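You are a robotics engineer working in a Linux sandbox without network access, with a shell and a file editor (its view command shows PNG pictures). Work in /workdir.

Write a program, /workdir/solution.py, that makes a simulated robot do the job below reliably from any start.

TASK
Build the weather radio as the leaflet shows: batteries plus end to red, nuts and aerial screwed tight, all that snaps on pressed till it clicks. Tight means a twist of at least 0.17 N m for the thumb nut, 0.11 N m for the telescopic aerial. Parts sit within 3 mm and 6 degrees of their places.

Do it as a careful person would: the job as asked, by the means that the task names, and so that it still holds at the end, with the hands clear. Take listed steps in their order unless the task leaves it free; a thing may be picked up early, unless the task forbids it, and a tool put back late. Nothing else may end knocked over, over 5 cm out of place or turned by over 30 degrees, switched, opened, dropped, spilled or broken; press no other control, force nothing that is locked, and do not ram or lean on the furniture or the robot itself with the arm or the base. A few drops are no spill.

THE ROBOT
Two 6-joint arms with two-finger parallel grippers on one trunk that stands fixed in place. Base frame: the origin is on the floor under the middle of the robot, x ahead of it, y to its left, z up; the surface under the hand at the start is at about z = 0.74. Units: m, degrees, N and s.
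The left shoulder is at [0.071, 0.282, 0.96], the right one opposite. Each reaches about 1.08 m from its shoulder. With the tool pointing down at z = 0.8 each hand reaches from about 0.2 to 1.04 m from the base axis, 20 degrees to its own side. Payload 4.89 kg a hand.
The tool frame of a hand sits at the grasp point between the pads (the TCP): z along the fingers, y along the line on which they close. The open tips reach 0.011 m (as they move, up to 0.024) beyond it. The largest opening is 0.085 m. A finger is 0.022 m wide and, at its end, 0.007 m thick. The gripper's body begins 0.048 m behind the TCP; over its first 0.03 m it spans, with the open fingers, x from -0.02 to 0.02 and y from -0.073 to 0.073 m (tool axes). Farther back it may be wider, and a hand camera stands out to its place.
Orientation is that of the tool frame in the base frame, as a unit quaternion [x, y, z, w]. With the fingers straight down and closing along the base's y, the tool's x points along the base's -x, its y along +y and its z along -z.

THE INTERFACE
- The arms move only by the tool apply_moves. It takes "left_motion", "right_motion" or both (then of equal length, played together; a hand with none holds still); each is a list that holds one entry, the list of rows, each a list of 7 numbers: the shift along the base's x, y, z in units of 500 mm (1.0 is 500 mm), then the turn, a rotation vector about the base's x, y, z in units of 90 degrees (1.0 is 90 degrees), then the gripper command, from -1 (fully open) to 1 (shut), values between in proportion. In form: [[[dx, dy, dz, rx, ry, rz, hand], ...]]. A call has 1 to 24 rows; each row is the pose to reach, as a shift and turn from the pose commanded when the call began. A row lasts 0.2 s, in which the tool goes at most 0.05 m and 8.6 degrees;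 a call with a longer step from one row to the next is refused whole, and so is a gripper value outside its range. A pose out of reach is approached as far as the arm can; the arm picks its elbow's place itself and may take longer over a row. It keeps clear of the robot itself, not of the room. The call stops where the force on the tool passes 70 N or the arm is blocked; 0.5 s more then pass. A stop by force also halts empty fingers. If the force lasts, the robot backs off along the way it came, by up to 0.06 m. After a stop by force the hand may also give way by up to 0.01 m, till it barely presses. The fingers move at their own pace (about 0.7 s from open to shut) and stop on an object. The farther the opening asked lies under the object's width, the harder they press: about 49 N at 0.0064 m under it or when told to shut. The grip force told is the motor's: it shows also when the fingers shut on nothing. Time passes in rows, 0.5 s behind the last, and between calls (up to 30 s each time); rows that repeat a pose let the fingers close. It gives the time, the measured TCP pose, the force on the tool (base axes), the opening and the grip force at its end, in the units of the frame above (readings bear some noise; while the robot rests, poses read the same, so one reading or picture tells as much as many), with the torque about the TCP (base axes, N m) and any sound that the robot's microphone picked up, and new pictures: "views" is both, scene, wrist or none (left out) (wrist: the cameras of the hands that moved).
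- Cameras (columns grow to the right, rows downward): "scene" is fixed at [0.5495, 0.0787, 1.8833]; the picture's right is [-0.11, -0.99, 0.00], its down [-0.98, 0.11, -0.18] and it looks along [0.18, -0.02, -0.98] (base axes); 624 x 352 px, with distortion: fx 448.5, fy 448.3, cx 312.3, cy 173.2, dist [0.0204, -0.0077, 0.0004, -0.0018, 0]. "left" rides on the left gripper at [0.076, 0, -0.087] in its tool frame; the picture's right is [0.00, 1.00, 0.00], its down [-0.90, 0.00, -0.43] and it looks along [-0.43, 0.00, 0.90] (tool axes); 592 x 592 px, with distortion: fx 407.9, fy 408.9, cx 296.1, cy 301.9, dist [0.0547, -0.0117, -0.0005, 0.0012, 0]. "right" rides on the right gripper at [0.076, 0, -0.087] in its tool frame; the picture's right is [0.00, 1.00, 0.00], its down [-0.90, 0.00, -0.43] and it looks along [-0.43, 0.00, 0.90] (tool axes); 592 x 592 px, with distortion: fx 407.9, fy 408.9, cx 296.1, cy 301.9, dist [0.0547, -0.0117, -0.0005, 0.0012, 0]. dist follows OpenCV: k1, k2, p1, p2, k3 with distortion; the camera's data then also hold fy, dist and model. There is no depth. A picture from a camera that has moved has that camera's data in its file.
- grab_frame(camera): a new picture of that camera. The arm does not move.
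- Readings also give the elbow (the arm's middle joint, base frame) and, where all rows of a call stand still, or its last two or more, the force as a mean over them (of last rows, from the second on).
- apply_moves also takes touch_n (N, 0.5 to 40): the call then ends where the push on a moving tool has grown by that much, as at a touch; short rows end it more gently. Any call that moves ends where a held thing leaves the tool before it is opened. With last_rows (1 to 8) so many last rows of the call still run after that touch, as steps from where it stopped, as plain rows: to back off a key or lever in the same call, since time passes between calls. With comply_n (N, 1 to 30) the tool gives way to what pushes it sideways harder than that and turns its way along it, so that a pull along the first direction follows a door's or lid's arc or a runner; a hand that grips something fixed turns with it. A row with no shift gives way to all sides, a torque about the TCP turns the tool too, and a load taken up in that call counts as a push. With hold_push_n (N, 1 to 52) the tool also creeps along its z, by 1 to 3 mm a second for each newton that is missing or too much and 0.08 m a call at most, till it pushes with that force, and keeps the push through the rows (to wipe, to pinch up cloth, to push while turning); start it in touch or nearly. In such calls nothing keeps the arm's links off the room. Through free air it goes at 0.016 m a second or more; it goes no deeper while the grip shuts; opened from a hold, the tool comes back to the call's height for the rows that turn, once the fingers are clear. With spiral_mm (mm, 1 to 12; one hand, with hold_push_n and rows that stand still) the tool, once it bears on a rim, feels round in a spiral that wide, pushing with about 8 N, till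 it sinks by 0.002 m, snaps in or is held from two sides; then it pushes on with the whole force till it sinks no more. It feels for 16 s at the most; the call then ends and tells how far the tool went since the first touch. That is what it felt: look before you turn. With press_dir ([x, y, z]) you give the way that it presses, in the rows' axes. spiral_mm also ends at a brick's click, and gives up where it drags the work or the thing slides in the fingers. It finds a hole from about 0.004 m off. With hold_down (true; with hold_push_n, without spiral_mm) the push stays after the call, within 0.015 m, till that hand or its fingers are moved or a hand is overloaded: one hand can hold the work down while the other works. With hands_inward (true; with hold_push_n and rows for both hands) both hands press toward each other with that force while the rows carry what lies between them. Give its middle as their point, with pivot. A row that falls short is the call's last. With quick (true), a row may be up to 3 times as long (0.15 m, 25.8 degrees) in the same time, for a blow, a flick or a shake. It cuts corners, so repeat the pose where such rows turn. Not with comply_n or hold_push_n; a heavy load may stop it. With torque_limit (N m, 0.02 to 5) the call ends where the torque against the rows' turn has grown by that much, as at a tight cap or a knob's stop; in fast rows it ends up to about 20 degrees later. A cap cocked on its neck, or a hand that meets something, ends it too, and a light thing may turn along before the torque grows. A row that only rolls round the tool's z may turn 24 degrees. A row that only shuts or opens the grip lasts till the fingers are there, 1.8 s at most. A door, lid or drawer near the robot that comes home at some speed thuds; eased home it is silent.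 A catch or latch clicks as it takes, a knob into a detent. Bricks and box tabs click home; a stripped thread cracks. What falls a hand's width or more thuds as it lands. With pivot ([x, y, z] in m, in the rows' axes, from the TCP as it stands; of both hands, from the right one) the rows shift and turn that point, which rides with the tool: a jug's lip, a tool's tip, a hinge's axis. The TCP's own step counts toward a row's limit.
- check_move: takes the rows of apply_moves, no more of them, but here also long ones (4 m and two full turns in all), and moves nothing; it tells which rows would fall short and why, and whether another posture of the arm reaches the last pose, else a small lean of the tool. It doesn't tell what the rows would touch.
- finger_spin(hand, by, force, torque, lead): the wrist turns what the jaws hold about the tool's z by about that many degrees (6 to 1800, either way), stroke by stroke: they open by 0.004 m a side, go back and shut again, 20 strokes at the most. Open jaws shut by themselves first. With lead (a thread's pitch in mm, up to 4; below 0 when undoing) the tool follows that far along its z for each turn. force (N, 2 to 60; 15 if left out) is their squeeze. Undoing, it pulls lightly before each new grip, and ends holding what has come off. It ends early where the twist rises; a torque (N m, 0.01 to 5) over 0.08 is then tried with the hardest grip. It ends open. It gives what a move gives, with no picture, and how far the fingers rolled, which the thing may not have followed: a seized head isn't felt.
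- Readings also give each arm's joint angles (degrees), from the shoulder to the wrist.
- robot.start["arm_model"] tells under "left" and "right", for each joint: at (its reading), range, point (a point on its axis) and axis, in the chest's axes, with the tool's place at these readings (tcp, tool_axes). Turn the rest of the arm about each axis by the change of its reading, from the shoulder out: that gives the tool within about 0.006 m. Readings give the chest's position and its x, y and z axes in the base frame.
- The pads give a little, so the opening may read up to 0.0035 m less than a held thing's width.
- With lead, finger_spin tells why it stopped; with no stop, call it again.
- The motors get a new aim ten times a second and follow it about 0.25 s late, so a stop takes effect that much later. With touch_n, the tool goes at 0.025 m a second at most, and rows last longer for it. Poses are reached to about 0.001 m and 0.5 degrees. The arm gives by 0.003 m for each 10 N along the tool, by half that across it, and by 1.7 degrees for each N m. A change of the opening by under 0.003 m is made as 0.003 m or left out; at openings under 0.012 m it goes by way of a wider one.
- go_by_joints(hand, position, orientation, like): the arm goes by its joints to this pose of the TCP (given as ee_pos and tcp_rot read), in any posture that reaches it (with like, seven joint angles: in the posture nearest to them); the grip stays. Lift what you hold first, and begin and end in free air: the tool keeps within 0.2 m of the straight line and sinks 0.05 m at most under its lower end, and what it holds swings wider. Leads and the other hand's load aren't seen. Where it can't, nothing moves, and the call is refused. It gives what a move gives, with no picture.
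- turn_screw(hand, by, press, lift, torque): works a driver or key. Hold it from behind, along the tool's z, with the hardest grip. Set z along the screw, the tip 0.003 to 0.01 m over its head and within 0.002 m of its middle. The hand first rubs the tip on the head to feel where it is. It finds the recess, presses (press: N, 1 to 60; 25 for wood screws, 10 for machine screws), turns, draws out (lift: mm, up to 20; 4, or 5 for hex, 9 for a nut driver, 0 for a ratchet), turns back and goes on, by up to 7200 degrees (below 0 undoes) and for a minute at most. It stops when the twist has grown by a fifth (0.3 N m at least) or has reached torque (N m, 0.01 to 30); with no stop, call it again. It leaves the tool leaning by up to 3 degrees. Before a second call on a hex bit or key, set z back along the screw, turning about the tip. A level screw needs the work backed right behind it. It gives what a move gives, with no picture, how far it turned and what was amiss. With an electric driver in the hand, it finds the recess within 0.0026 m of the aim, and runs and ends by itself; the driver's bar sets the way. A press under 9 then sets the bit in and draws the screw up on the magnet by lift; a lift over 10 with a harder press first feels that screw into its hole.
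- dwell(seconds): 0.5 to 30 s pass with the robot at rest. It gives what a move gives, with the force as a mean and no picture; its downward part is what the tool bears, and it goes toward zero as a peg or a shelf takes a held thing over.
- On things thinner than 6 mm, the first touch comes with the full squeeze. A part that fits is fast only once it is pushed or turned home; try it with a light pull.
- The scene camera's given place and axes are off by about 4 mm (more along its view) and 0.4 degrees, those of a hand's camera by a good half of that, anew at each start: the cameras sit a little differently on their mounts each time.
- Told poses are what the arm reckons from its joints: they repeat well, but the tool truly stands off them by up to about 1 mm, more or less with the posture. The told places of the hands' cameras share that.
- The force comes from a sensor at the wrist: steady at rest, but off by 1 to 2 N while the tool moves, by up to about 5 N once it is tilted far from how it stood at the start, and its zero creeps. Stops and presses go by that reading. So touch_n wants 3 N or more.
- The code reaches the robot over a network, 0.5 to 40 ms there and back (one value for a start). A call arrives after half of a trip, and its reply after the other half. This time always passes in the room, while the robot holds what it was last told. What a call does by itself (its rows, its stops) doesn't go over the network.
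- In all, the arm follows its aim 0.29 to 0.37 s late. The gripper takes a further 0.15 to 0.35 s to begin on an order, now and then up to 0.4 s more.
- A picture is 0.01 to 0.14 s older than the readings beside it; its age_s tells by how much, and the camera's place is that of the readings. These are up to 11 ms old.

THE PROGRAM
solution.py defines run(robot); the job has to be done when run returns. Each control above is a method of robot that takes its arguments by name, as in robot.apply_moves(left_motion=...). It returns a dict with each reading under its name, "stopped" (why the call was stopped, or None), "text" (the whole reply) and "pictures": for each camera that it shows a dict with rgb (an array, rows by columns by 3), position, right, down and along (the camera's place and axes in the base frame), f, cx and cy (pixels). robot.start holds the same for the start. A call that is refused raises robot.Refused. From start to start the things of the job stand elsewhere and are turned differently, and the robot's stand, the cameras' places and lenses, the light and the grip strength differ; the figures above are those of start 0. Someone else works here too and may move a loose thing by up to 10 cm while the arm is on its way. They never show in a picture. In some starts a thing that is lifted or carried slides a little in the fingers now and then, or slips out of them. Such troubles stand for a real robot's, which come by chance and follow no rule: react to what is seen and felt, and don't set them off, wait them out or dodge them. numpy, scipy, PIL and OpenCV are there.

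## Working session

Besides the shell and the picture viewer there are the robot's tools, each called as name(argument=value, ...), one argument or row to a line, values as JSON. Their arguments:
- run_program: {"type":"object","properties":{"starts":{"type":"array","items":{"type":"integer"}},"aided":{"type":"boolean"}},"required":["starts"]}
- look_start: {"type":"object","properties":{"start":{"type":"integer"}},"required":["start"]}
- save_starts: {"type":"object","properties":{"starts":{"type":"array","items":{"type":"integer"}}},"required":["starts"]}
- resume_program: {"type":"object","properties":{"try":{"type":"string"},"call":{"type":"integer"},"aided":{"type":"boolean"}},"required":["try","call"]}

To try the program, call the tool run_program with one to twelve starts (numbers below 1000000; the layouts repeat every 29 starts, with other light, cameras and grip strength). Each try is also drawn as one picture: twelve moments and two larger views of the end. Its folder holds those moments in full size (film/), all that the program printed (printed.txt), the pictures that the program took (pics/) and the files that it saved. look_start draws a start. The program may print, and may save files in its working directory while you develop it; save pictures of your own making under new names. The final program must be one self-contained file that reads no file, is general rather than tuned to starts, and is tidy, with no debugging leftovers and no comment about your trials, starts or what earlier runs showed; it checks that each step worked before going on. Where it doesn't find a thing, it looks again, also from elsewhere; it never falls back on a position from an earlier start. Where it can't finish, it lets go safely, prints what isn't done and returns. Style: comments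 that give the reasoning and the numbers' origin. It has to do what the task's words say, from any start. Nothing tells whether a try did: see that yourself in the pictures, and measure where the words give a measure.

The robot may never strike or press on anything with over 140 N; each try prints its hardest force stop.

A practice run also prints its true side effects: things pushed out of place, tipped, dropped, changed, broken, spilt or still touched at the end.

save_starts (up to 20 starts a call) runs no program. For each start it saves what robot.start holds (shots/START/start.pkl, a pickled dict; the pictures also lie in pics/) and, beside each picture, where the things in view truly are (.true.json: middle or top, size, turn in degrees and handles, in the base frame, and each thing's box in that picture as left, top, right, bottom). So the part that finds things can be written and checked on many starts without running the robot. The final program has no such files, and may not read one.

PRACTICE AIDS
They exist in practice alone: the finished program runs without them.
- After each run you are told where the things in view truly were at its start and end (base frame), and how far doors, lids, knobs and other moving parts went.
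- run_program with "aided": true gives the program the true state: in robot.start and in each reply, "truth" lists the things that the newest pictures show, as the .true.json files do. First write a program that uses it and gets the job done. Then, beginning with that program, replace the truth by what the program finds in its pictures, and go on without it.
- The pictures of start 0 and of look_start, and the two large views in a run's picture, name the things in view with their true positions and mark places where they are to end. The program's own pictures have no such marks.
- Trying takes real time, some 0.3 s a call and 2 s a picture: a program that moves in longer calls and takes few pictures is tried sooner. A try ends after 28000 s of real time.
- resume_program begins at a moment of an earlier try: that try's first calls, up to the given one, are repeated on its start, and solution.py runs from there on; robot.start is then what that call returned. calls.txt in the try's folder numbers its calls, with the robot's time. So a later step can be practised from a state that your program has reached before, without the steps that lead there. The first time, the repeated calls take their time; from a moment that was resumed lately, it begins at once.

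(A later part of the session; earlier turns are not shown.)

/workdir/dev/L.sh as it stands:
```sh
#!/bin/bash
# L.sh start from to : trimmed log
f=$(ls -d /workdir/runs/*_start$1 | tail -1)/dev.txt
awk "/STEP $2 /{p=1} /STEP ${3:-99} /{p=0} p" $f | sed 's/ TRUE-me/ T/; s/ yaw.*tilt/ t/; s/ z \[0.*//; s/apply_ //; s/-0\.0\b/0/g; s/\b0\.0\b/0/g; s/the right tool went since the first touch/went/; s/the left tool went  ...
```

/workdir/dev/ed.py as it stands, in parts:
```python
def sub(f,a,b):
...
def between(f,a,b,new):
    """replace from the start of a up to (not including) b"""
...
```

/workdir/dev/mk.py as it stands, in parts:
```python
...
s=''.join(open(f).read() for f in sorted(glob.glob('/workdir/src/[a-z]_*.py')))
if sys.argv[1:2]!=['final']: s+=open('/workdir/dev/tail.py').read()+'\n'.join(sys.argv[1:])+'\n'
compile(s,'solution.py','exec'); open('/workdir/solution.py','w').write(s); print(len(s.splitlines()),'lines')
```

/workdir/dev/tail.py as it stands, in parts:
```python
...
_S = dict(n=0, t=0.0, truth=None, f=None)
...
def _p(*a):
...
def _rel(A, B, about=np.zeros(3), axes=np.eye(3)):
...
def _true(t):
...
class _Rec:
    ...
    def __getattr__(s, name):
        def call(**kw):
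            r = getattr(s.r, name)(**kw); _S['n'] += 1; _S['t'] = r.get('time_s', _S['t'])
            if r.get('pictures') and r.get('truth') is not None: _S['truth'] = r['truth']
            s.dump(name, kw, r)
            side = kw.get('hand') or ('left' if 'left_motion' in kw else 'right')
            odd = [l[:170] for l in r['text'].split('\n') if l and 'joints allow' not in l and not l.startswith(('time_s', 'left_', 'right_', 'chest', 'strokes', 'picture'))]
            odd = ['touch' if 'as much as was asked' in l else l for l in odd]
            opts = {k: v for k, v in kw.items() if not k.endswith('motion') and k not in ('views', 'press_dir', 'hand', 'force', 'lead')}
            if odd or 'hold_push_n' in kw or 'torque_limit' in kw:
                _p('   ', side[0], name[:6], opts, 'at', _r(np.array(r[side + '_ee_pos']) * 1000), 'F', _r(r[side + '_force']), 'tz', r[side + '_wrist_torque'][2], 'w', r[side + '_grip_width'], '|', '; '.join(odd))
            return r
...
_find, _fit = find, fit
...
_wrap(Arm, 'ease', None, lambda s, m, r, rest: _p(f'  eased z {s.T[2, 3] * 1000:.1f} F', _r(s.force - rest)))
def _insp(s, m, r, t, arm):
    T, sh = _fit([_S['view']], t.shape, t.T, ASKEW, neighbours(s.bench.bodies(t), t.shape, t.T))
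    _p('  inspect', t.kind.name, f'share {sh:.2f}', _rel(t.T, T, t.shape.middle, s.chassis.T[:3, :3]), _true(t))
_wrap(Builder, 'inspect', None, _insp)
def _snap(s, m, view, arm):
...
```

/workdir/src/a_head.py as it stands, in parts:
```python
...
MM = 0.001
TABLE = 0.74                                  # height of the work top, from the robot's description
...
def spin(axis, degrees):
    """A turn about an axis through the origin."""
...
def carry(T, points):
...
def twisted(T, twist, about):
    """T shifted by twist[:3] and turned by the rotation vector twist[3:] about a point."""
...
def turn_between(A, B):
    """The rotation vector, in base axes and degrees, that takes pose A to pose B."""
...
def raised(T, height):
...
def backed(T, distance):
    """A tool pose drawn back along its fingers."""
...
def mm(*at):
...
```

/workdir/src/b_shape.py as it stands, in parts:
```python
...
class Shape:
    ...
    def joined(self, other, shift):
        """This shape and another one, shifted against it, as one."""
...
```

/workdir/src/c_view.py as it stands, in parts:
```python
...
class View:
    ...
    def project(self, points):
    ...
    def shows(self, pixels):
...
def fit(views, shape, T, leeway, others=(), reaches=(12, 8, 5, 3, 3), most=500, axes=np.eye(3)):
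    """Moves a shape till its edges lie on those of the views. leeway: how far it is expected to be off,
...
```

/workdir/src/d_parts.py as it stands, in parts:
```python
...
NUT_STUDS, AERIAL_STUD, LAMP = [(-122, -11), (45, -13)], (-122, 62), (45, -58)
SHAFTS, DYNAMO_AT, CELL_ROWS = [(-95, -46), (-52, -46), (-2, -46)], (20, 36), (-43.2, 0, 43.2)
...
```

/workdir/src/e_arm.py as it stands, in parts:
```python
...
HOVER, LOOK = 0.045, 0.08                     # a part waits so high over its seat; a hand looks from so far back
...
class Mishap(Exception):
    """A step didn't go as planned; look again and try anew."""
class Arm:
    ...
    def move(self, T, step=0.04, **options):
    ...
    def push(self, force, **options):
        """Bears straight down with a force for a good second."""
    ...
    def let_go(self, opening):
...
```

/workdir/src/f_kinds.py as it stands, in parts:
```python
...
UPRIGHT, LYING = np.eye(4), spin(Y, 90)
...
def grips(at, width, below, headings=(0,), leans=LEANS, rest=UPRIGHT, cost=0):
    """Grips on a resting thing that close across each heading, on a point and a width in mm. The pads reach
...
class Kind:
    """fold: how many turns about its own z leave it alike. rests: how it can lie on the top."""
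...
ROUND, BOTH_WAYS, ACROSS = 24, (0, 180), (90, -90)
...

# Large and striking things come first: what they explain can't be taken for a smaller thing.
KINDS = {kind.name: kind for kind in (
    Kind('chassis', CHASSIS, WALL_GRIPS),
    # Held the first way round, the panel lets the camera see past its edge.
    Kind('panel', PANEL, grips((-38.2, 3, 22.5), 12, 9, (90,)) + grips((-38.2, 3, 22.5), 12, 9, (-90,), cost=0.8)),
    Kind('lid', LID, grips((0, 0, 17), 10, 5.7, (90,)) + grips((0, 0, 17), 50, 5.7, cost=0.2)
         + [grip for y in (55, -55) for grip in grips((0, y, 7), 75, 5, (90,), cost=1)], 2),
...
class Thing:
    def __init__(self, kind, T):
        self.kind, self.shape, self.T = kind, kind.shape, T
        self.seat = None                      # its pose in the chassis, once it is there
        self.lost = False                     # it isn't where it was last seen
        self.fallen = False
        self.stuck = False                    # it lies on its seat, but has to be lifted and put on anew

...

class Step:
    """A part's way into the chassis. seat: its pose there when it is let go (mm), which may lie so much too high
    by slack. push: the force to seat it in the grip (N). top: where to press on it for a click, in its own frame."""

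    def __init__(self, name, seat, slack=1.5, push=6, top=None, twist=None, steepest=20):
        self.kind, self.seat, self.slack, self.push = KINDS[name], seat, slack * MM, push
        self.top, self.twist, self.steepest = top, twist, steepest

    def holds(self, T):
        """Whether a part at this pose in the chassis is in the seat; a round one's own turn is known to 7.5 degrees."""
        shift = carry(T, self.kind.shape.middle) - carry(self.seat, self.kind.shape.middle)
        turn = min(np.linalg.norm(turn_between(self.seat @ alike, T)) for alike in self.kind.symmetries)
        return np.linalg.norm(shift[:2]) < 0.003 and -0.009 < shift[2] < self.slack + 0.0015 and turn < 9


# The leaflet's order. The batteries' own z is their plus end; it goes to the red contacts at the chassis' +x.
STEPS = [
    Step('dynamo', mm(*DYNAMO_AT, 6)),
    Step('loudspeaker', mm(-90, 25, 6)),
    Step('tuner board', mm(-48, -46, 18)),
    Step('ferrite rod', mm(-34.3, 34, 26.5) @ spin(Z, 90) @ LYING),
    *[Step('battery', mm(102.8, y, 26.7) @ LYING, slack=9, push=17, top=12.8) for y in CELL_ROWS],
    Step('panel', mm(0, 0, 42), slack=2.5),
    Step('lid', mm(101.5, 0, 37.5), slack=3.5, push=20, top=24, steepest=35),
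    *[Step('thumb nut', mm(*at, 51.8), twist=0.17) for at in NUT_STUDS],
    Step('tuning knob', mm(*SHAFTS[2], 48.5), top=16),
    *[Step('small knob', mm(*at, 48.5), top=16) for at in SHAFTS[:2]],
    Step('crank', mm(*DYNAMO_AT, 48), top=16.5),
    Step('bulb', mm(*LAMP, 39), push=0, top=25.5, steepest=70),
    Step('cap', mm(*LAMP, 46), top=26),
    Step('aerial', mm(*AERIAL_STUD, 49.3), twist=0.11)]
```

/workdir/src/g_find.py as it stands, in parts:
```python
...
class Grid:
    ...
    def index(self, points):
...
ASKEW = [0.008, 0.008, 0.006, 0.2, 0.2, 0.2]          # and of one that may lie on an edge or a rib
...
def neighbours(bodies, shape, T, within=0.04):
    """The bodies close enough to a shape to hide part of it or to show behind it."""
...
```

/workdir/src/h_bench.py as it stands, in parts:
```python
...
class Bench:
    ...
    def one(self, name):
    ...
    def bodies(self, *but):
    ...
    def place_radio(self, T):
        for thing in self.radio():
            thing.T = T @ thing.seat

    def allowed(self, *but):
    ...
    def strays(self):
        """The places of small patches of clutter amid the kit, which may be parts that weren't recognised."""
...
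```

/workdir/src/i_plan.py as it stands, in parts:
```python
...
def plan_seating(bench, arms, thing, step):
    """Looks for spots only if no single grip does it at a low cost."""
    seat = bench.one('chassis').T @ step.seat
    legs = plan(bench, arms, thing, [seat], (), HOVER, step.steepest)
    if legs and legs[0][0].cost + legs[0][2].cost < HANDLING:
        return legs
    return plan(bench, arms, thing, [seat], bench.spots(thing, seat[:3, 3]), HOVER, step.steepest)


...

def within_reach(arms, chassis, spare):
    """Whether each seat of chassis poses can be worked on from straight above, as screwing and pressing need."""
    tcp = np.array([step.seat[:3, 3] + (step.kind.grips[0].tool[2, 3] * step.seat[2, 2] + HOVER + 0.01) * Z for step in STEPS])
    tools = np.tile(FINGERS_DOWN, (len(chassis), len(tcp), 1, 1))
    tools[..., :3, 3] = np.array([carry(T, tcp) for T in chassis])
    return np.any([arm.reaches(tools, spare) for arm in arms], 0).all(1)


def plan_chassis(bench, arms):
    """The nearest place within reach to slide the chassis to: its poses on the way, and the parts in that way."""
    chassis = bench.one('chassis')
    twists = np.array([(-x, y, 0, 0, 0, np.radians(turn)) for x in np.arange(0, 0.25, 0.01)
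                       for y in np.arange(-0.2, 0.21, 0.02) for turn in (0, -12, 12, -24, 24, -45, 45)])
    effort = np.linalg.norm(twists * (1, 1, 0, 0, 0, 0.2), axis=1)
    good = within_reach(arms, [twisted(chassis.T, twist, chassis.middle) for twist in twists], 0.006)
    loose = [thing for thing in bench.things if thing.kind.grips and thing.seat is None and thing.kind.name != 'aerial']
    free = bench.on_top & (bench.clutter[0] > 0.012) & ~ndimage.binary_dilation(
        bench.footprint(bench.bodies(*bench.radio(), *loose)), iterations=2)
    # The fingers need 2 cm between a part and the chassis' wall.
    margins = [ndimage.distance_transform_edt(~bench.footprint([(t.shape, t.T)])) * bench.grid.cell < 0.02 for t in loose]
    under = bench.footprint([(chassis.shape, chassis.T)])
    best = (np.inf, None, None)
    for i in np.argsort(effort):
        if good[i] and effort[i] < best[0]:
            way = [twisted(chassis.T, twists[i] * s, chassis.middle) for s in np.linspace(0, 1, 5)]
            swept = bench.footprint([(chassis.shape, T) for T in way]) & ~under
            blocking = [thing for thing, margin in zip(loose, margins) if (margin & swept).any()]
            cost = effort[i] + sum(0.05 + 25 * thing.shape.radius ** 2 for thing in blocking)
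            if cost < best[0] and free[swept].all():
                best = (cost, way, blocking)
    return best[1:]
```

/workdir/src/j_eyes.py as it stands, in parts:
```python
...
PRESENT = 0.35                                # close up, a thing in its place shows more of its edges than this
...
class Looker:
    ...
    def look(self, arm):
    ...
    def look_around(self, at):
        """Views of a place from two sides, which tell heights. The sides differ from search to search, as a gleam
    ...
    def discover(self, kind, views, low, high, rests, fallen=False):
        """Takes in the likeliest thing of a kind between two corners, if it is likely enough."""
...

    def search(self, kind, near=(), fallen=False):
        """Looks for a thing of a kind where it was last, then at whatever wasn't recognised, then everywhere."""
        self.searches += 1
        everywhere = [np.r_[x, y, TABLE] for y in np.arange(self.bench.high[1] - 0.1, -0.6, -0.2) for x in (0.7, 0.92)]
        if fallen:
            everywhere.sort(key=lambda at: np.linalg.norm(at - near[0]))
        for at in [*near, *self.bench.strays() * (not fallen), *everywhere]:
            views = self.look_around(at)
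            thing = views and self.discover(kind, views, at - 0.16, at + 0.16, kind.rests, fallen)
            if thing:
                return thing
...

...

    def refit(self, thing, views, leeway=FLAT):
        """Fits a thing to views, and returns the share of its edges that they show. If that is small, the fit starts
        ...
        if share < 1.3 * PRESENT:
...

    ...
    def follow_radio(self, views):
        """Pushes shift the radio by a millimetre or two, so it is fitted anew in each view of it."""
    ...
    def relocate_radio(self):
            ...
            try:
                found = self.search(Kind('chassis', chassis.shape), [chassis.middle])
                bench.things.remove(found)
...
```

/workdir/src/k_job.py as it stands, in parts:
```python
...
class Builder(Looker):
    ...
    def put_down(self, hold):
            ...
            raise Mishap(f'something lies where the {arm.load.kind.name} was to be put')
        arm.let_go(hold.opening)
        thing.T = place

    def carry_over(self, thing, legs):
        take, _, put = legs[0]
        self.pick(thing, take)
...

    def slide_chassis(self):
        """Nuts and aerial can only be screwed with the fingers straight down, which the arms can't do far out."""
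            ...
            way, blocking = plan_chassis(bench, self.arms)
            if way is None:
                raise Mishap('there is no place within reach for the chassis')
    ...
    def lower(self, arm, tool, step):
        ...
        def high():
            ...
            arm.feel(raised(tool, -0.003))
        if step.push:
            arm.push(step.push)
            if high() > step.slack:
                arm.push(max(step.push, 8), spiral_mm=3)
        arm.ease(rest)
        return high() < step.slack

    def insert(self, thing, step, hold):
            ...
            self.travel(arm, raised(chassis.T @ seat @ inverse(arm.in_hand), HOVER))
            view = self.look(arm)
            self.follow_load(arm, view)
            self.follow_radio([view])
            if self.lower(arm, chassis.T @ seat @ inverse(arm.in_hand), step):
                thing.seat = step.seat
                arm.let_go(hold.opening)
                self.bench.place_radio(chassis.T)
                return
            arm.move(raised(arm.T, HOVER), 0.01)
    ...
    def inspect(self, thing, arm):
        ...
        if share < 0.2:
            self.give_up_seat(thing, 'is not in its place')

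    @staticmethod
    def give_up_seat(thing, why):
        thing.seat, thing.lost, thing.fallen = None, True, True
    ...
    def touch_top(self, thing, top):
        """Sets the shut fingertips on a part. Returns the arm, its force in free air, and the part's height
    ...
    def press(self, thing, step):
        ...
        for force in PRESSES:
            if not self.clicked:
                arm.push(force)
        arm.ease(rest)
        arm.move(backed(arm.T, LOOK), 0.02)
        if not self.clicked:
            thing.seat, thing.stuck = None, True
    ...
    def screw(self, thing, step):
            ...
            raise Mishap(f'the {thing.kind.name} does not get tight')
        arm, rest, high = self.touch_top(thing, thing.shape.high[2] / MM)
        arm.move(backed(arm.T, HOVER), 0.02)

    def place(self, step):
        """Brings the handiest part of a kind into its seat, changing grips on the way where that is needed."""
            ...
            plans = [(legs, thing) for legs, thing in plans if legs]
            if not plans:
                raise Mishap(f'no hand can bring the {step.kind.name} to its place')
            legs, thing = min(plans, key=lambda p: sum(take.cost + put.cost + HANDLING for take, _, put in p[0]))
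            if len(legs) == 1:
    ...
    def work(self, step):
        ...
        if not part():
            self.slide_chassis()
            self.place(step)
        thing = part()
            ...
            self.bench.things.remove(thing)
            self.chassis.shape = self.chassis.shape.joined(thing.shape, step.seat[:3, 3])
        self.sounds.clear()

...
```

View /workdir/dev/m.png

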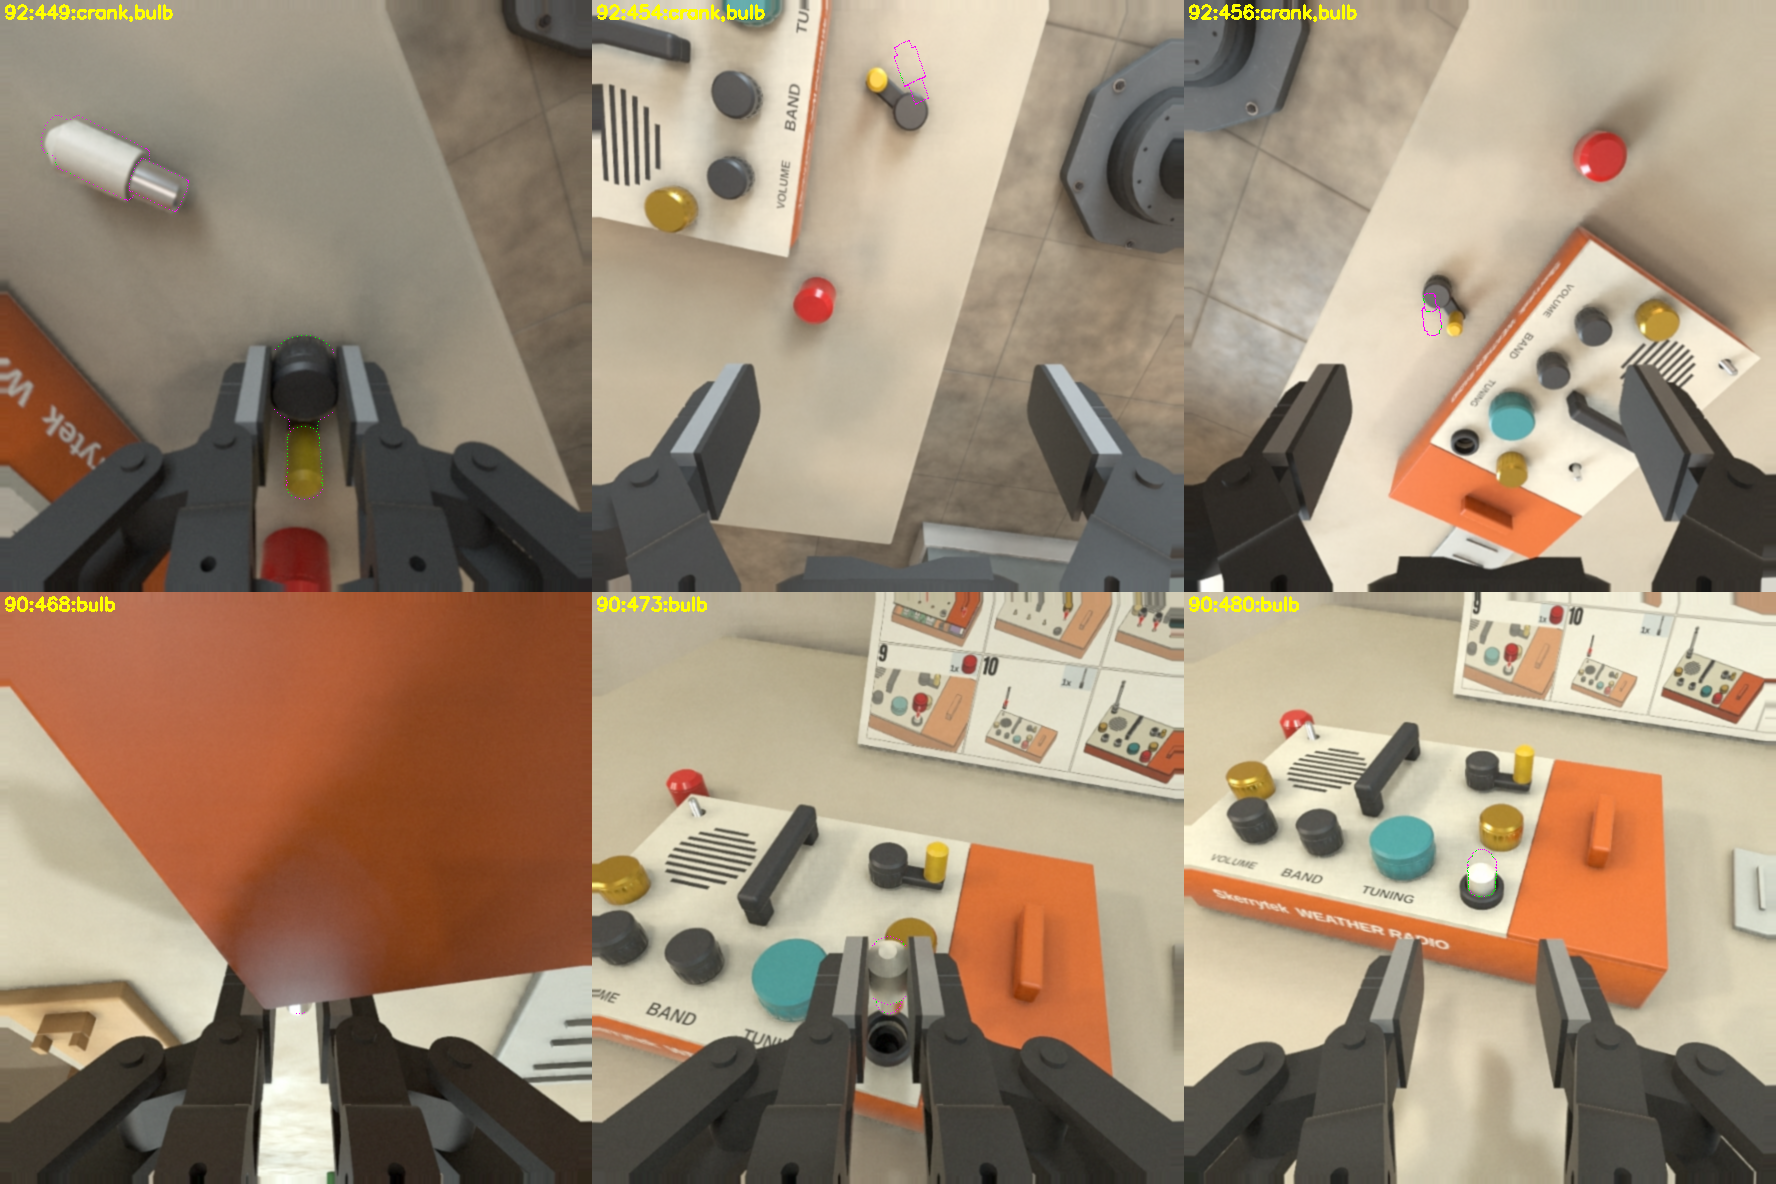

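```bash
cd /workdir/dev; export OPENBLAS_NUM_THREADS=1; python - <<'E'
from ed import *
f='f_kinds.py'
sub(f,"        self.seat = None                      # its pose in the chassis, once it is there\n","        self.seat = None                      # its pose in the chassis, once it is there\n        self.proud = 0.0                      # how far it has still to be pressed or screwed down\n")
between(f,"class Step:",None,'''class Step:
    """A part's way into the chassis. seat: its pose there in the end. It is let go so much above that (mm), or by
    slack higher still. push: the force to seat it in the grip (N). top: the height on it to press on for a click."""

    def __init__(self, name, seat, above=0.0, slack=1.5, push=6, top=None, twist=None, steepest=20):
        self.kind, self.seat, self.above, self.slack, self.push = KINDS[name], seat, above * MM, slack * MM, push
        self.top, self.twist, self.steepest = top, twist, steepest

    def holds(self, T):
        """Whether a part at this pose in the chassis is in the seat; a round one's own turn is known to 7.5 degrees."""
        shift = carry(T, self.kind.shape.middle) - carry(self.seat, self.kind.shape.middle)
        turn = min(np.linalg.norm(turn_between(self.seat @ alike, T)) for alike in self.kind.symmetries)
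        return np.linalg.norm(shift[:2]) < 0.003 and -0.004 < shift[2] < self.above + self.slack + 0.0015 and turn < 9


# The leaflet's order. The batteries' own z is their plus end; it goes to the red contacts at the chassis' +x.
STEPS = [
    Step('dynamo', mm(*DYNAMO_AT, 6)),
    Step('loudspeaker', mm(-90, 25, 6)),
    Step('tuner board', mm(-48, -46, 18)),
    Step('ferrite rod', mm(-34.3, 34, 26.5) @ spin(Z, 90) @ LYING),
    *[Step('battery', mm(102.8, y, 26.7) @ LYING, slack=9, push=17, top=12.8) for y in CELL_ROWS],
    Step('panel', mm(0, 0, 42), slack=2.5),
    Step('lid', mm(101.5, 0, 37), slack=3, push=20, top=24, steepest=35),
    *[Step('thumb nut', mm(*at, 46), 5.8, twist=0.17) for at in NUT_STUDS],
    Step('tuning knob', mm(*SHAFTS[2], 48), 1, top=16),
    *[Step('small knob', mm(*at, 48), 1, top=16) for at in SHAFTS[:2]],
    Step('crank', mm(*DYNAMO_AT, 48), 1, top=16.5),
    Step('bulb', mm(*LAMP, 30), 9, push=0, top=33.5, steepest=70),
    Step('cap', mm(*LAMP, 45), 1, top=27.5),
    Step('aerial', mm(*AERIAL_STUD, 46), 3.3, twist=0.11)]
''')
sub('h_bench.py',"            thing.T = T @ thing.seat\n","            thing.T = raised(T @ thing.seat, thing.proud)\n")
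f='i_plan.py'
sub(f,"    seat = bench.one('chassis').T @ step.seat\n","    seat = raised(bench.one('chassis').T @ step.seat, step.above)\n")
between(f,"def within_reach","    tools = np.tile",'''def within_reach(arms, chassis, steps, spare):
    """Whether the seats of steps can be worked on from straight above, for each of some poses of the chassis."""
    tcp = np.array([step.seat[:3, 3] + (step.kind.grips[0].tool[2, 3] * step.seat[2, 2] + step.above + LOOK) * Z for step in steps])
''')
sub(f,"def plan_chassis(bench, arms):","def plan_chassis(bench, arms, steps):")
sub(f,"    good = within_reach(arms, [twisted(chassis.T, twist, chassis.middle) for twist in twists], 0.006)\n","""    places = [twisted(chassis.T, twist, chassis.middle) for twist in twists]
    good = within_reach(arms, places, steps, 0.007)
    effort += 0.06 * ~within_reach(arms, places, steps, 0.013)               # pushes can shift it by some millimetres
""")
f='j_eyes.py'
between(f,"    def search(","    def refit(",'''    def search(self, kind, last=None, fallen=False):
        """Looks for a thing of a kind where it was last, or else at whatever wasn't recognised; then everywhere."""
        self.searches += 1
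        everywhere = [np.r_[x, y, TABLE] for y in np.arange(self.bench.high[1] - 0.1, -0.6, -0.2) for x in (0.7, 0.92)]
        if last is not None:
            everywhere.sort(key=lambda at: np.linalg.norm(at - last))
        for at in (self.bench.strays() if last is None else [last]) + everywhere:
            views = self.look_around(at)
            if fallen:                                    # it may have struck others
                self.recheck(views)
            thing = views and self.discover(kind, views, at - 0.16, at + 0.16, kind.rests, fallen)
            if thing:
                return thing
        raise Mishap(f'no {kind.name} was found')

    def recheck(self, views):
        """Fits the loose parts that the views show, and notes those that are gone."""
        for thing in self.bench.things:
            if thing.seat is None and thing.kind.grips and all(view.shows(view.project(thing.middle)) for view in views):
                thing.lost = self.refit(thing, views) < PRESENT

    def fetch(self, kind):
        """The loose things of a kind; lost ones are sought first, as they may lie in the way."""
        for _ in range(5):
            for thing in [thing for thing in self.bench.things if thing.lost][:1]:
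                self.bench.things.remove(thing)
                self.search(thing.kind, thing.middle, thing.fallen)
        return [thing for thing in self.bench.things if thing.kind is kind and thing.seat is None] or [self.search(kind)]

''')
sub(f,"found = self.search(Kind('chassis', chassis.shape), [chassis.middle])","found = self.search(chassis.kind, chassis.middle)")
f='k_job.py'
between(f,"    def slide_chassis(","            if way is None:",'''    def slide_chassis(self, step):
        """Nuts and aerial can only be screwed with the fingers straight down, which the arms can't do far out.
        So the chassis is first brought to where that serves for all seats; later only if it has been moved."""
        bench, chassis, steps = self.bench, self.chassis, STEPS[STEPS.index(step):]
        needs = (steps, 0.006) if step is STEPS[0] else ([step], 0.003 if step.twist else -0.02)
        while not within_reach(self.arms, [chassis.T], *needs)[0]:
            way, blocking = plan_chassis(bench, self.arms, steps)
''')
sub(f,"            self.slide_chassis()\n","            self.slide_chassis(step)\n")
sub(f,"""                thing.seat = step.seat
                arm.let_go(hold.opening)
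                self.bench.place_radio(chassis.T)
                return""","""                arm.let_go(hold.opening)
                thing.seat, thing.proud = step.seat, step.above * (step.push > 0)
                if not step.push:                         # it drops the rest of the way
                    thing.T = raised(thing.T, -step.above)
                return""")
sub(f,"""        view = self.look(arm)
        self.follow_radio([view])
        T, share = fit([view], thing.shape""","""        view = self.look(arm)
        T, share = fit([view], thing.shape""")
sub(f,"""            self.give_up_seat(thing, 'is not in its place')

    @static""","""            self.give_up_seat(thing, 'is not in its place')
        self.bench.place_radio(self.chassis.T)

    @static""")
sub(f,"                    thing.seat = step.seat\n                    return","                    thing.seat, thing.proud = step.seat, step.above * (step.push > 0)\n                    return")
sub(f,"""            if not plans:
""","""            if not plans:
                self.recheck(self.look_around(things[0].middle))
""")
sub(f,"""        if step.push:
            arm.push(step.push)
            if high() > step.slack:
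""","""        if step.push:
            before = np.inf
            while before - high() > MM and high() > 0:    # as long as it sinks
                before = high()
                arm.push(step.push)
            if high() > step.slack:
""")
sub(f,"while before - high() > MM and high() > 0: ","while before - high() > MM and high() > -MM: ")
sub(f,"""        if not self.clicked:
            thing.seat, thing.stuck = None, True
            raise Mishap(f'the {thing.kind.name} does not click')
""","""        if not self.clicked:
            thing.seat, thing.stuck = None, True
            raise Mishap(f'the {thing.kind.name} does not click')
        thing.proud = 0.0
""")
sub(f,"""        arm, rest, high = self.touch_top(thing, thing.shape.high[2] / MM)
        arm.move(backed(arm.T, HOVER), 0.02)
""","""        arm, rest, high = self.touch_top(thing, thing.shape.high[2] / MM)
        arm.move(backed(arm.T, HOVER), 0.02)
        thing.proud = 0.0
""")
sub(f,"""            self.chassis.shape = self.chassis.shape.joined(thing.shape, step.seat[:3, 3])
""","""            shape = self.chassis.shape = self.chassis.shape.joined(thing.shape, step.seat[:3, 3])
            self.chassis.kind = Kind('chassis', shape, HANDLE_GRIPS)
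""")
sub('f_kinds.py',"# Large and striking things","HANDLE_GRIPS = grips((-38.2, 22, 64.5), 12, 9, ACROSS)       # on the chassis, once the panel is on\n\n# Large and striking things")
t='/workdir/dev/tail.py'
sub(t,"def _insp(s, m, r, t, arm):\n    T, sh = _fit([_S['view']], t.shape, t.T, ASKEW, neighbours(s.bench.bodies(t), t.shape, t.T))\n    _p('  inspect', t.kind.name, f'share {sh:.2f}', _rel(t.T, T, t.shape.middle, s.chassis.T[:3, :3]), _true(t))\n_wrap(Builder, 'inspect', None, _insp)",
"def _insp(s, T0, r, t, arm):\n    T, sh = _fit([_S['view']], t.shape, T0, ASKEW, neighbours(s.bench.bodies(t), t.shape, T0))\n    _p('  inspect', t.kind.name, f'share {sh:.2f}', _rel(T0, T, t.shape.middle, s.chassis.T[:3, :3]), _true(t))\n_wrap(Builder, 'inspect', lambda s, t, arm: t.T, _insp)")
sub(t,"opts = {k: v for","opts = {k[:6]: round(v, 2) for")
sub(t,"l[:170] for l","l[:230].replace('the left tool went since the first touch', 'went').replace('the right tool went since the first touch', 'went').replace('the twist at the wrist', 'twist') for l")
E
cd ..; python dev/mk.py
```

```text
1833 lines
```

run_program(
  starts=[90,92,95,87],
  aided=true,
)

```text
start 90: the program ran to its end; ended at 1350 s after 527 calls; force stops 0; side effects: none; picture: runs/022_start90/film.png
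truly, at the start (base frame, m): radio chassis middle [0.788, 0.007, 0.769], turned -83.0 degrees; loudspeaker middle [0.942, -0.42, 0.756], turned -158.0 degrees; dynamo middle [0.728, -0.364, 0.766], turned 24.0 degrees; tuner board middle [0.741, 0.301, 0.76], turned -88.0 degrees; radio panel middle [0.912, 0.35, 0.754], turned -6.0 degrees; ferrite rod middle [0.619, -0.176, 0.748], turned -147.0 degrees; radio battery middle [0.947, -0.076, 0.753], turned -16.0 degrees; radio battery middle [0.737, -0.272, 0.753], turned 38.0 degrees; radio battery middle [0.843, -0.395, 0.753], turned -47.0 degrees; battery lid middle [0.962, -0.229, 0.752], turned 11.0 degrees; thumb nut middle [0.643, 0.056, 0.748], turned -33.0 degrees; thumb nut middle [0.634, -0.099, 0.748], turned 29.0 degrees; telescopic aerial middle [0.626, -0.329, 0.815], turned -92.0 degrees; small knob middle [0.653, 0.304, 0.749], turned -176.0 degrees; small knob middle [0.771, -0.192, 0.749], turned 22.0 degrees; tuning knob middle [0.621, -0.013, 0.749], turned -124.0 degrees
truly, at the end (base frame, m): radio chassis middle [0.787, 0.007, 0.769], turned -83.0 degrees; radio panel middle [0.783, 0.046, 0.796], turned -83.0 degrees; battery lid middle [0.799, -0.093, 0.789], turned 97.0 degrees; thumb nut middle [0.762, 0.127, 0.794], turned -40.0 degrees; thumb nut middle [0.779, -0.039, 0.794], turned 23.0 degrees; telescopic aerial middle [0.835, 0.136, 0.853], turned 130.0 degrees; small knob middle [0.731, 0.097, 0.796], turned -170.0 degrees; small knob middle [0.736, 0.054, 0.796], turned 14.0 degrees; tuning knob middle [0.741, 0.005, 0.796], turned -86.0 degrees; winding crank middle [0.826, -0.02, 0.802], turned -83.0 degrees; lamp dome middle [0.735, -0.043, 0.799], turned -106.0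 degrees; parts rest middle [0.627, -0.271, 0.75], turned -92.0 degrees; check valve middle [0.68, -0.675, 0.751], turned -90.0 degrees
The radio is built.

start 92: the program ran to its end; ended at 1052 s after 388 calls; force stops 0; side effects: none; picture: runs/022_start92/film.png
truly, at the start (base frame, m): radio chassis middle [0.79, -0.024, 0.769], turned -92.0 degrees; loudspeaker middle [0.706, -0.24, 0.756], turned 90.0 degrees; dynamo middle [0.96, -0.111, 0.766], turned 149.0 degrees; tuner board middle [0.703, 0.284, 0.76], turned -5.0 degrees; radio panel middle [0.918, 0.309, 0.754], turned -110.0 degrees; ferrite rod middle [0.627, -0.084, 0.748], turned 84.0 degrees; radio battery middle [0.754, -0.365, 0.753], turned -60.0 degrees; radio battery middle [1.045, -0.292, 0.753], turned -69.0 degrees; radio battery middle [0.869, -0.253, 0.758], turned 101.0 degrees; battery lid middle [0.949, -0.247, 0.752], turned 6.0 degrees; thumb nut middle [0.66, -0.077, 0.748], turned 67.0 degrees; thumb nut middle [0.728, -0.302, 0.748], turned -162.0 degrees; telescopic aerial middle [0.637, -0.371, 0.815], turned -85.0 degrees; small knob middle [0.643, 0.141, 0.749], turned -174.0 degrees; small knob middle [0.763, -0.255, 0.749], turned 111.0 degrees; tuning knob middle [0.668, 0.057, 0.749], turned 179.0 degrees
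truly, at the end (base frame, m): radio chassis middle [0.79, -0.024, 0.769], turned -92.0 degrees; dynamo middle [0.824, -0.045, 0.772], turned 88.0 degrees; tuner board middle [0.746, 0.026, 0.778], turned -93.0 degrees; radio panel middle [0.792, 0.014, 0.796], turned -93.0 degrees; battery lid middle [0.785, -0.125, 0.789], turned 87.0 degrees; thumb nut middle [0.784, 0.098, 0.794], turned 76.0 degrees; thumb nut middle [0.737, -0.092, 0.794], turned 179.0 degrees; telescopic aerial middle [0.637, -0.371, 0.815], turned -85.0 degrees; small knob middle [0.643, 0.141, 0.749], turned -174.0 degrees; small knob middle [0.763, -0.255, 0.749], turned 111.0 degrees; tuning knob middle [0.668, 0.057, 0.749], turned 179.0 degrees; alert lamp middle [0.656, 0.0, 0.747], turned 126.0 degrees; lamp dome middle [0.697, 0.164, 0.753], turned 171.0 degrees; parts rest middle [0.632, -0.313, 0.75], turned -85.0 degrees; check valve middle [0.68, -0.675, 0.751], turned -90.0 degrees; pump knob middle [0.76, -0.58, 0.754], turned -90.0 degrees
Not done: thumb nut, tuning knob, small knob, small knob, crank, bulb, cap, aerial

start 95: the program ran to its end; ended at 1049 s after 389 calls; force stops 0; side effects: rd knob3 on the floor; picture: runs/022_start95/film.png
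truly, at the start (base frame, m): radio chassis middle [0.815, -0.105, 0.769], turned -90.0 degrees; loudspeaker middle [0.608, -0.5, 0.756], turned -65.0 degrees; dynamo middle [0.73, -0.3, 0.766], turned 86.0 degrees; tuner board middle [0.709, 0.138, 0.76], turned -57.0 degrees; radio panel middle [0.909, 0.252, 0.754], turned -1.0 degrees; ferrite rod middle [0.632, -0.232, 0.748], turned -44.0 degrees; radio battery middle [0.709, -0.469, 0.753], turned -177.0 degrees; radio battery middle [0.768, -0.306, 0.753], turned 96.0 degrees; radio battery middle [0.757, -0.354, 0.755], turned 33.0 degrees; battery lid middle [1.098, -0.417, 0.752], turned -123.0 degrees; thumb nut middle [0.94, -0.101, 0.748], turned 57.0 degrees; thumb nut middle [0.65, -0.089, 0.748], turned 59.0 degrees; telescopic aerial middle [0.641, -0.413, 0.815], turned -92.0 degrees; small knob middle [0.621, 0.075, 0.749], turned -165.0 degrees; small knob middle [0.97, -0.05, 0.749], turned 88.0 degrees; tuning knob middle [0.898, 0.102, 0.749], turned 150.0 degrees
truly, at the end (base frame, m): radio chassis middle [0.809, -0.084, 0.769], turned -80.0 degrees; tuner board middle [0.755, -0.046, 0.778], turned -80.0 degrees; radio panel middle [0.802, -0.047, 0.796], turned -80.0 degrees; battery lid middle [0.827, -0.184, 0.789], turned -80.0 degrees; thumb nut middle [0.804, -0.131, 0.794], turned 64.0 degrees; thumb nut middle [0.777, 0.034, 0.794], turned 39.0 degrees; telescopic aerial middle [0.641, -0.413, 0.815], turned -92.0 degrees; small knob middle [0.97, -0.05, 0.749], turned 88.0 degrees; alert lamp middle [0.654, -0.148, 0.747], turned 145.0 degrees; parts rest middle [0.643, -0.355, 0.75], turned -92.0 degrees
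.look(arm)]
            ~~~~~~~~~^^^^^
  File "solution.py", line 1791, in g
    if after: after(s, m, r, *a, **k)
              ~~~~~^^^^^^^^^^^^^^^^^^
  File "solution.py", line 1817, in _snap
    arms=[dict({k: getattr(a, k) for k in ('T', 'opening', 'asked', 'mount_error', 'top_colour', 'in_hand', 'width', 'first_sight')}, load=a.load and b.things.index(a.load)) for a in s.arms])
                                                                                                                                                      ~~~~~~~~~~~~~~^^^^^^^^
ValueError: <<run_path>.Thing object at 0x7f99e51aa4e0> is not in list
Traceback (most recent call last):
  File "solution.py", line 1830, in run
    try: _run(_Rec(robot))
         ~~~~^^^^^^^^^^^^^
  File "solution.py", line 1738, in run
    while left and builder.attempt(builder.work, left[0]):
                   ~~~~~~~~~~~~~~~^^^^^^^^^^^^^^^^^^^^^^^
  File "solution.py", line 1721, in attempt
    action(*arguments)
    ~~~~~~^^^^^^^^^^^^
  File "solution.py", line 1790, in g
    r = f(s, *a, **k)
  File "solution.py", line 1689, in work
    self.place(step)
    ~~~~~~~~~~^^^^^^
  File "solution.py", line 1662, in place
    things = self.fetch(step.kind)
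  File "solution.py", line 1360, in fetch
    self.search(thing.kind, thing.middle, thing.fallen)
    ~~~~~~~~~~~^^^^^^^^^^^^^^^^^^^^^^^^^^^^^^^^^^^^^^^^
  File "solution.py", line 1790, in g
    r = f(s, *a, **k)
  File "solution.py", line 1341, in search
    views = self.look_around(at)
  File "solution.py", line 1290, in look_around
    return [view for roll in (-80, 80) for view in self.look_at(arm, np.r_[at[:2], TABLE + 0.01], 0.29, 0, roll + swing)]
                                                   ~~~~~~~~~~~~^^^^^^^^^^^^^^^^^^^^^^^^^^^^^^^^^^^^^^^^^^^^^^^^^^^^^^^^^
  File "solution.py", line 1284, in look_at
    return [self.look(arm)]
            ~~~~~~~~~^^^^^
  File "solution.py", line 1791, in g
    if after: after(s, m, r, *a, **k)
              ~~~~~^^^^^^^^^^^^^^^^^^
  File "solution.py", line 1817, in _snap
    arms=[dict({k: getattr(a, k) for k in ('T', 'opening', 'asked', 'mount_error', 'top_colour', 'in_hand', 'width', 'first_sight')}, load=a.load and b.things.index(a.load)) for a in s.arms])
                                                                                                                                                      ~~~~~~~~~~~~~~^^^^^^^^
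ValueError: <<run_path>.Thing object at 0x7f99e51aa4e0> is not in list

start 87: the program ran to its end; ended at 879 s after 516 calls; force stops 0; side effects: none; picture: runs/022_start87/film.png
truly, at the start (base frame, m): radio chassis middle [0.815, 0.045, 0.769], turned -90.0 degrees; loudspeaker middle [0.684, 0.011, 0.756], turned -25.0 degrees; dynamo middle [0.741, -0.285, 0.766], turned 19.0 degrees; tuner board middle [0.684, 0.426, 0.76], turned 171.0 degrees; radio panel middle [0.875, 0.357, 0.754], turned 72.0 degrees; ferrite rod middle [0.714, -0.365, 0.748], turned 44.0 degrees; radio battery middle [0.953, 0.077, 0.753], turned -106.0 degrees; radio battery middle [0.677, 0.078, 0.753], turned 178.0 degrees; radio battery middle [0.884, -0.364, 0.753], turned 33.0 degrees; battery lid middle [0.945, -0.215, 0.752], turned 0.0 degrees; thumb nut middle [0.616, -0.004, 0.748], turned -154.0 degrees; thumb nut middle [0.734, -0.2, 0.748], turned 36.0 degrees; telescopic aerial middle [0.664, -0.248, 0.815], turned -80.0 degrees; small knob middle [0.954, -0.028, 0.749], turned -105.0 degrees; small knob middle [0.95, 0.171, 0.749], turned -15.0 degrees; tuning knob middle [0.612, 0.112, 0.749], turned 38.0 degrees
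truly, at the end (base frame, m): radio chassis middle [0.816, 0.045, 0.769], turned -90.0 degrees; dynamo middle [0.852, 0.026, 0.772], turned 0.0 degrees; tuner board middle [0.77, 0.093, 0.778], turned -90.0 degrees; radio panel middle [0.816, 0.084, 0.796], turned -89.0 degrees; radio battery middle [0.86, -0.056, 0.767], turned -90.0 degrees; radio battery middle [0.817, -0.056, 0.767], turned -90.0 degrees; radio battery middle [0.774, -0.056, 0.767], turned -90.0 degrees; battery lid middle [0.837, -0.055, 0.792], turned -90.0 degrees; thumb nut middle [0.616, -0.004, 0.748], turned -154.0 degrees; thumb nut middle [0.734, -0.2, 0.748], turned 36.0 degrees; telescopic aerial middle [0.664, -0.248, 0.815], turned -80.0 degrees; small knob middle [0.954, -0.028, 0.749], turned -105.0 degrees; small knob middle [0.95, 0.171, 0.749], turned -15.0 degrees; tuning knob middle [0.612, 0.112, 0.749], turned 38.0 degrees; winding crank middle [0.637, 0.18, 0.749], turned -173.0 degrees; alert lamp middle [0.647, -0.299, 0.747], turned 150.0 degrees
Not done: lid, thumb nut, thumb nut, tuning knob, small knob, small knob, crank, bulb, cap, aerial
```

```bash
cd /workdir; W=190 dev/L.sh 90 15 | grep -v "gripped\|refit chassis" | head -70; echo; dev/L.sh 92 10 | grep -v "gripped\|RECOVER" | head -36
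```

```text
[425] STEP 15 bulb cpu 35 t 1079
[425] take bulb l lean 23 w 14 open 36 cost 0.5 at [0.72 -0.183 0.768]
[427] refit bulb 1 0.54 [-0.9 0.3 0][0 0 -8.9] 
[429] refit bulb 2 0.51 [0 1.6 0][0 0 -3.9] 
[432] sight 0.39 [-0.3 -0.1 -0.3][0 -1.2 0] 
[433] insert bulb l lean 67 w 14 open 36 cost 2.9 at [0.715 -0.052 0.814]
[437] sight 0.46 [-0.3 0.2 -0.1][0 1.3 -0.1] 
[440] l {'touch_': 4} at [715.0 -51.4 814.4] F [1.3 0.7 0.5] tz 0.05 w 0.0137 | touch
[440] eased z 814.4 F [1.0 -0.3 0.4]
[440] lowered True [0 -0.2 0.8][0.1 -0.3 -0.1] F [1.3 0.7 0.5] []
[443] inspect bulb 0.93 [-0.3 0.9 -1.1][2.2 0.5 0] 
[443] approach bulb l lean 0 w 0 open 0 cost 0 at [0.735 -0.044 0.836]
[448] l {'touch_': 4} at [734.3 -44.3 829.6] F [1.7 0.3 0.1] tz 0.03 w 0 | touch
[448] top high 1.4 z 829.6
[449] l {'hold_p': 15} at [735.5 -44.7 828.9] F [1.7 0.6 15.3] tz 0.02 w 0 | 
[450] l {'hold_p': 25} at [734.7 -44.6 828.0] F [-1.9 0.8 24.4] tz 0.04 w 0 | heard: snap
[452] eased z 828.4 F [-0.2 0 0.7]
[453] STEP 16 cap cpu 37 t 1129
[453] take cap l lean 0 w 30 open 52 cost 0 at [0.89 0.204 0.775]
[455] refit cap 1 0.92 [0.3 -1.2 0][0 0 2.5] 
[457] refit cap 2 0.88 [0.1 0.3 0][0 0 -4.9] 
[460] sight 0.70 [-0.4 -0.1 2.4][0 -5.8 0] 
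[461] insert cap l lean 0 w 30 open 52 cost 0 at [0.734 -0.044 0.821]
[464] sight 0.61 [-0.2 0.3 -0.6][-0.1 0.1 0] 
[467] l {'touch_': 4} at [735.0 -43.5 822.2] F [1.1 0.1 0] tz 0.03 w 0.0296 | touch
[468] l {'hold_p': 6} at [735.1 -43.8 822.0] F [-0.8 0.7 6.8] tz 0.02 w 0.0296 | 
[469] eased z 822.2 F [0.1 0.4 0.7]
[469] lowered True [0.6 -0.1 1.1][0 -0.1 0.1] F [1.2 0.4 -0.4] []
[472] inspect cap 0.96 [-1.1 1.0 -2.3][5.6 5.7 0] 
[472] approach cap l lean 0 w 0 open 0 cost 0 at [0.735 -0.043 0.846]
[476] l {'touch_': 4} at [734.4 -44.8 837.5] F [1.1 0.1 0.4] tz 0.03 w 0 | touch
[476] top high -0.7 z 837.5
[477] l {'hold_p': 15} at [734.1 -44.9 836.3] F [-3.0 2.9 14.5] tz 0.04 w 0 | heard: snap
[479] eased z 836.5 F [0.1 -0.1 0.6]
[480] STEP 17 aerial cpu 38 t 1173
[480] take aerial r lean 15 w 8 open 30 cost 0.1 at [0.628 -0.33 0.859]
[483] refit aerial 1 0.85 [0.1 1.0 0][0 0 0] T [1.0 0 0] t 0
[485] refit aerial 2 0.76 [-0.1 0 0][0 0 0] T [1.0 0 0] t 0
[488] sight 0.40 [-0.9 0.1 -0.4][-0.1 0.1 0] T [1.0 0 1.0] t 0
[489] insert aerial r lean 15 w 8 open 30 cost 0.4 at [0.832 0.133 0.9]
[492] sight 0.52 [-0.2 0.2 0.1][-0.1 0.1 0] T [0 -1.0 1.0] t 0
[495] r {'touch_': 4} at [832.3 133.8 898.8] F [-0.1 0.1 0.9] tz 0.02 w 0.0081 | touch
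[495] eased z 898.8 F [0.5 0.6 1.5]
[495] lowered True [-0.7 -0.1 -1.4][-0.1 0 -0.1] F [-0.1 0.1 0.9] []
[498] inspect aerial 0.85 [0.9 -0.4 0.2][0.4 0 0] T [0 0 -1.0] t 0
[498] approach aerial l lean 0 w 8 open 30 cost 0 at [0.834 0.136 0.898]
[504] l finger {'by': 1440, 'torque': 0.07} at [834.5 135.4 895.2] F [1.0 0.2 -1.1] tz 0.03 w 0.0137 | fingers rolled: 1050.0
[505] l finger {'by': 750, 'torque': 0.07} at [834.3 135.4 894.9] F [1.1 0.2 -1.0] tz 0.02 w 0.0137 | fingers rolled: 32.0; stopped: twist rose to the torque asked for
[507] approach aerial l lean 50 w 18 open 40 cost 1.6 at [0.834 0.135 0.818]
[513] l {'torque': 0.21} at [834.9 136.9 817.4] F [3.1 0.3 -0.4] tz -0.25 w 0.017 | stopped in row 13 (left hand): the torque grew by the amount asked; the commanded pose is now the measured
[517] l {'torque': 0.21} at [834.7 136.2 817.7] F [0.3 0.2 0] tz -0.29 w 0.017 | stopped in row 3 (left hand): the torque grew by the amount asked; the commanded pose is now the measured one
[520] approach aerial l lean 0 w 0 open 0 cost 0 at [0.835 0.136 0.956]
[525] l {'touch_': 4} at [833.9 135.3 944.2] F [1.7 0.2 -0.2] tz 0.04 w 0 | touch
[525] top high -3.8 z 944.2
[527] The radio is built.
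[527] END cpu 41

[291] STEP 10 thumb nut cpu 35 t 688
[291] take thumb nut r lean 0 w 25 open 47 cost 0 at [0.728 -0.302 0.768]
[294] refit thumb nut 1 0.71 [-0.1 0.4 0][0 0 -1.2] T [0 0 1.0] t 0
[296] refit thumb nut 2 0.75 [0.1 -0.2 0][0 0 -4.0] T [0 0 1.0] t 0
[299] sight 0.78 [-0.8 0.3 -0.1][0 -0.4 0] T [1.0 0 1.0] t 0
[300] r {} at [727.3 -302.1 797.3] F [0 0 -0.8] tz 0 w 0 | stopped in row 4 (right hand): the held thing left the tool; the commanded pose is now the measured one
[300] Trouble: the thumb nut slipped out of the fingers.
[302] STEP 10 thumb nut cpu 35 t 709
[302] SEARCH thumb nut
[306] refit small knob 2 0.97 [-0.1 0.3 0][0 0 0] T [-1.0 0 1.0] t 0
[306] refit aerial 2 0.64 [0.1 0.4 0][0 0 1.6] T [-1.0 0 0] t 0
[306] find thumb nut 0.29 [0.714 -0.302 0.749][-0.07 -0.01 1.0] T [-1.0 -3.0 3.0] t 86
[306] take thumb nut r lean 4 w 25 open 47 cost 0 at [0.715 -0.302 0.77]
[308] refit thumb nut 1 0.31 [0 0 0][0 0 0] T [-1.0 -3.0 3.0] t 86
[308] Trouble: the thumb nut is not where it was.
[308] STEP 10 thumb nut cpu 36 t 722
[308] SEARCH thumb nut
[312] refit small knob 2 0.95 [0.1 0.3 0][0 0 0] T [-1.0 0 1.0] t 0
[312] refit aerial 2 0.59 [0.1 0.3 0][0 0 -0.4] T [-1.0 0 0] t 0
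[312] find thumb nut 0.51 [0.714 -0.306 0.747][0.02 -0.12 0.99] T [-1.0 1.0 5.0] t 86
[312] take thumb nut r lean 7 w 25 open 47 cost 0 at [0.713 -0.303 0.768]
[314] refit thumb nut 1 0.56 [0.6 -2.2 0][0 0 0.9] T [-1.0 3.0 5.0] t 86
[316] refit thumb nut 2 0.52 [-0.3 -0.8 0][0 0 2.1] T [-1.0 4.0 5.0] t 86
[318] Trouble: the thumb nut is not in the fingers as planned.
[320] STEP 10 thumb nut cpu 37 t 748
[320] take thumb nut r lean 7 w 25 open 47 cost 0 at [0.713 -0.306 0.768]
[322] refit thumb nut 1 0.69 [-1.9 0.4 0][0 0 2.2] T [0 3.0 5.0] t 86
[324] refit thumb nut 2 0.58 [-0.1 -0.7 0][0 0 3.3] T [0 4.0 5.0] t 86
[327] sight 0.55 [-0.3 0 -2.1][0 -1.9 0] T [-1.0 4.0 4.0] t 87
[328] insert thumb nut r lean 0 w 25 open 47 cost 0 at [0.776 -0.069 0.819]
[331] sight 0.61 [-0.2 0.1 0.4][0 -2.0 0] T [-3.0 0 5.0] t 80
[331] refit chassis 1 0.78 [0.3 0.2 0][0 0 -0.1] 
[334] r {'touch_': 4} at [776.5 -67.9 825.8] F [0.5 0.4 0.8] tz 0 w 0.0272 | touch
[335] r {'hold_p': 6} at [776.7 -67.8 825.7] F [-0.6 -0.1 5.8] tz 0 w 0.0272 | 
[336] r {'hold_p': 8, 'spiral': 3} at [777.3 -65.3 823.6] F [-4.3 1.7 9.4] tz -0.02 w 0.0248 | went: [0.0004, 0.0028, -0.0022]
[337] eased z 824.2 F [0.3 0.3 0.8]
```

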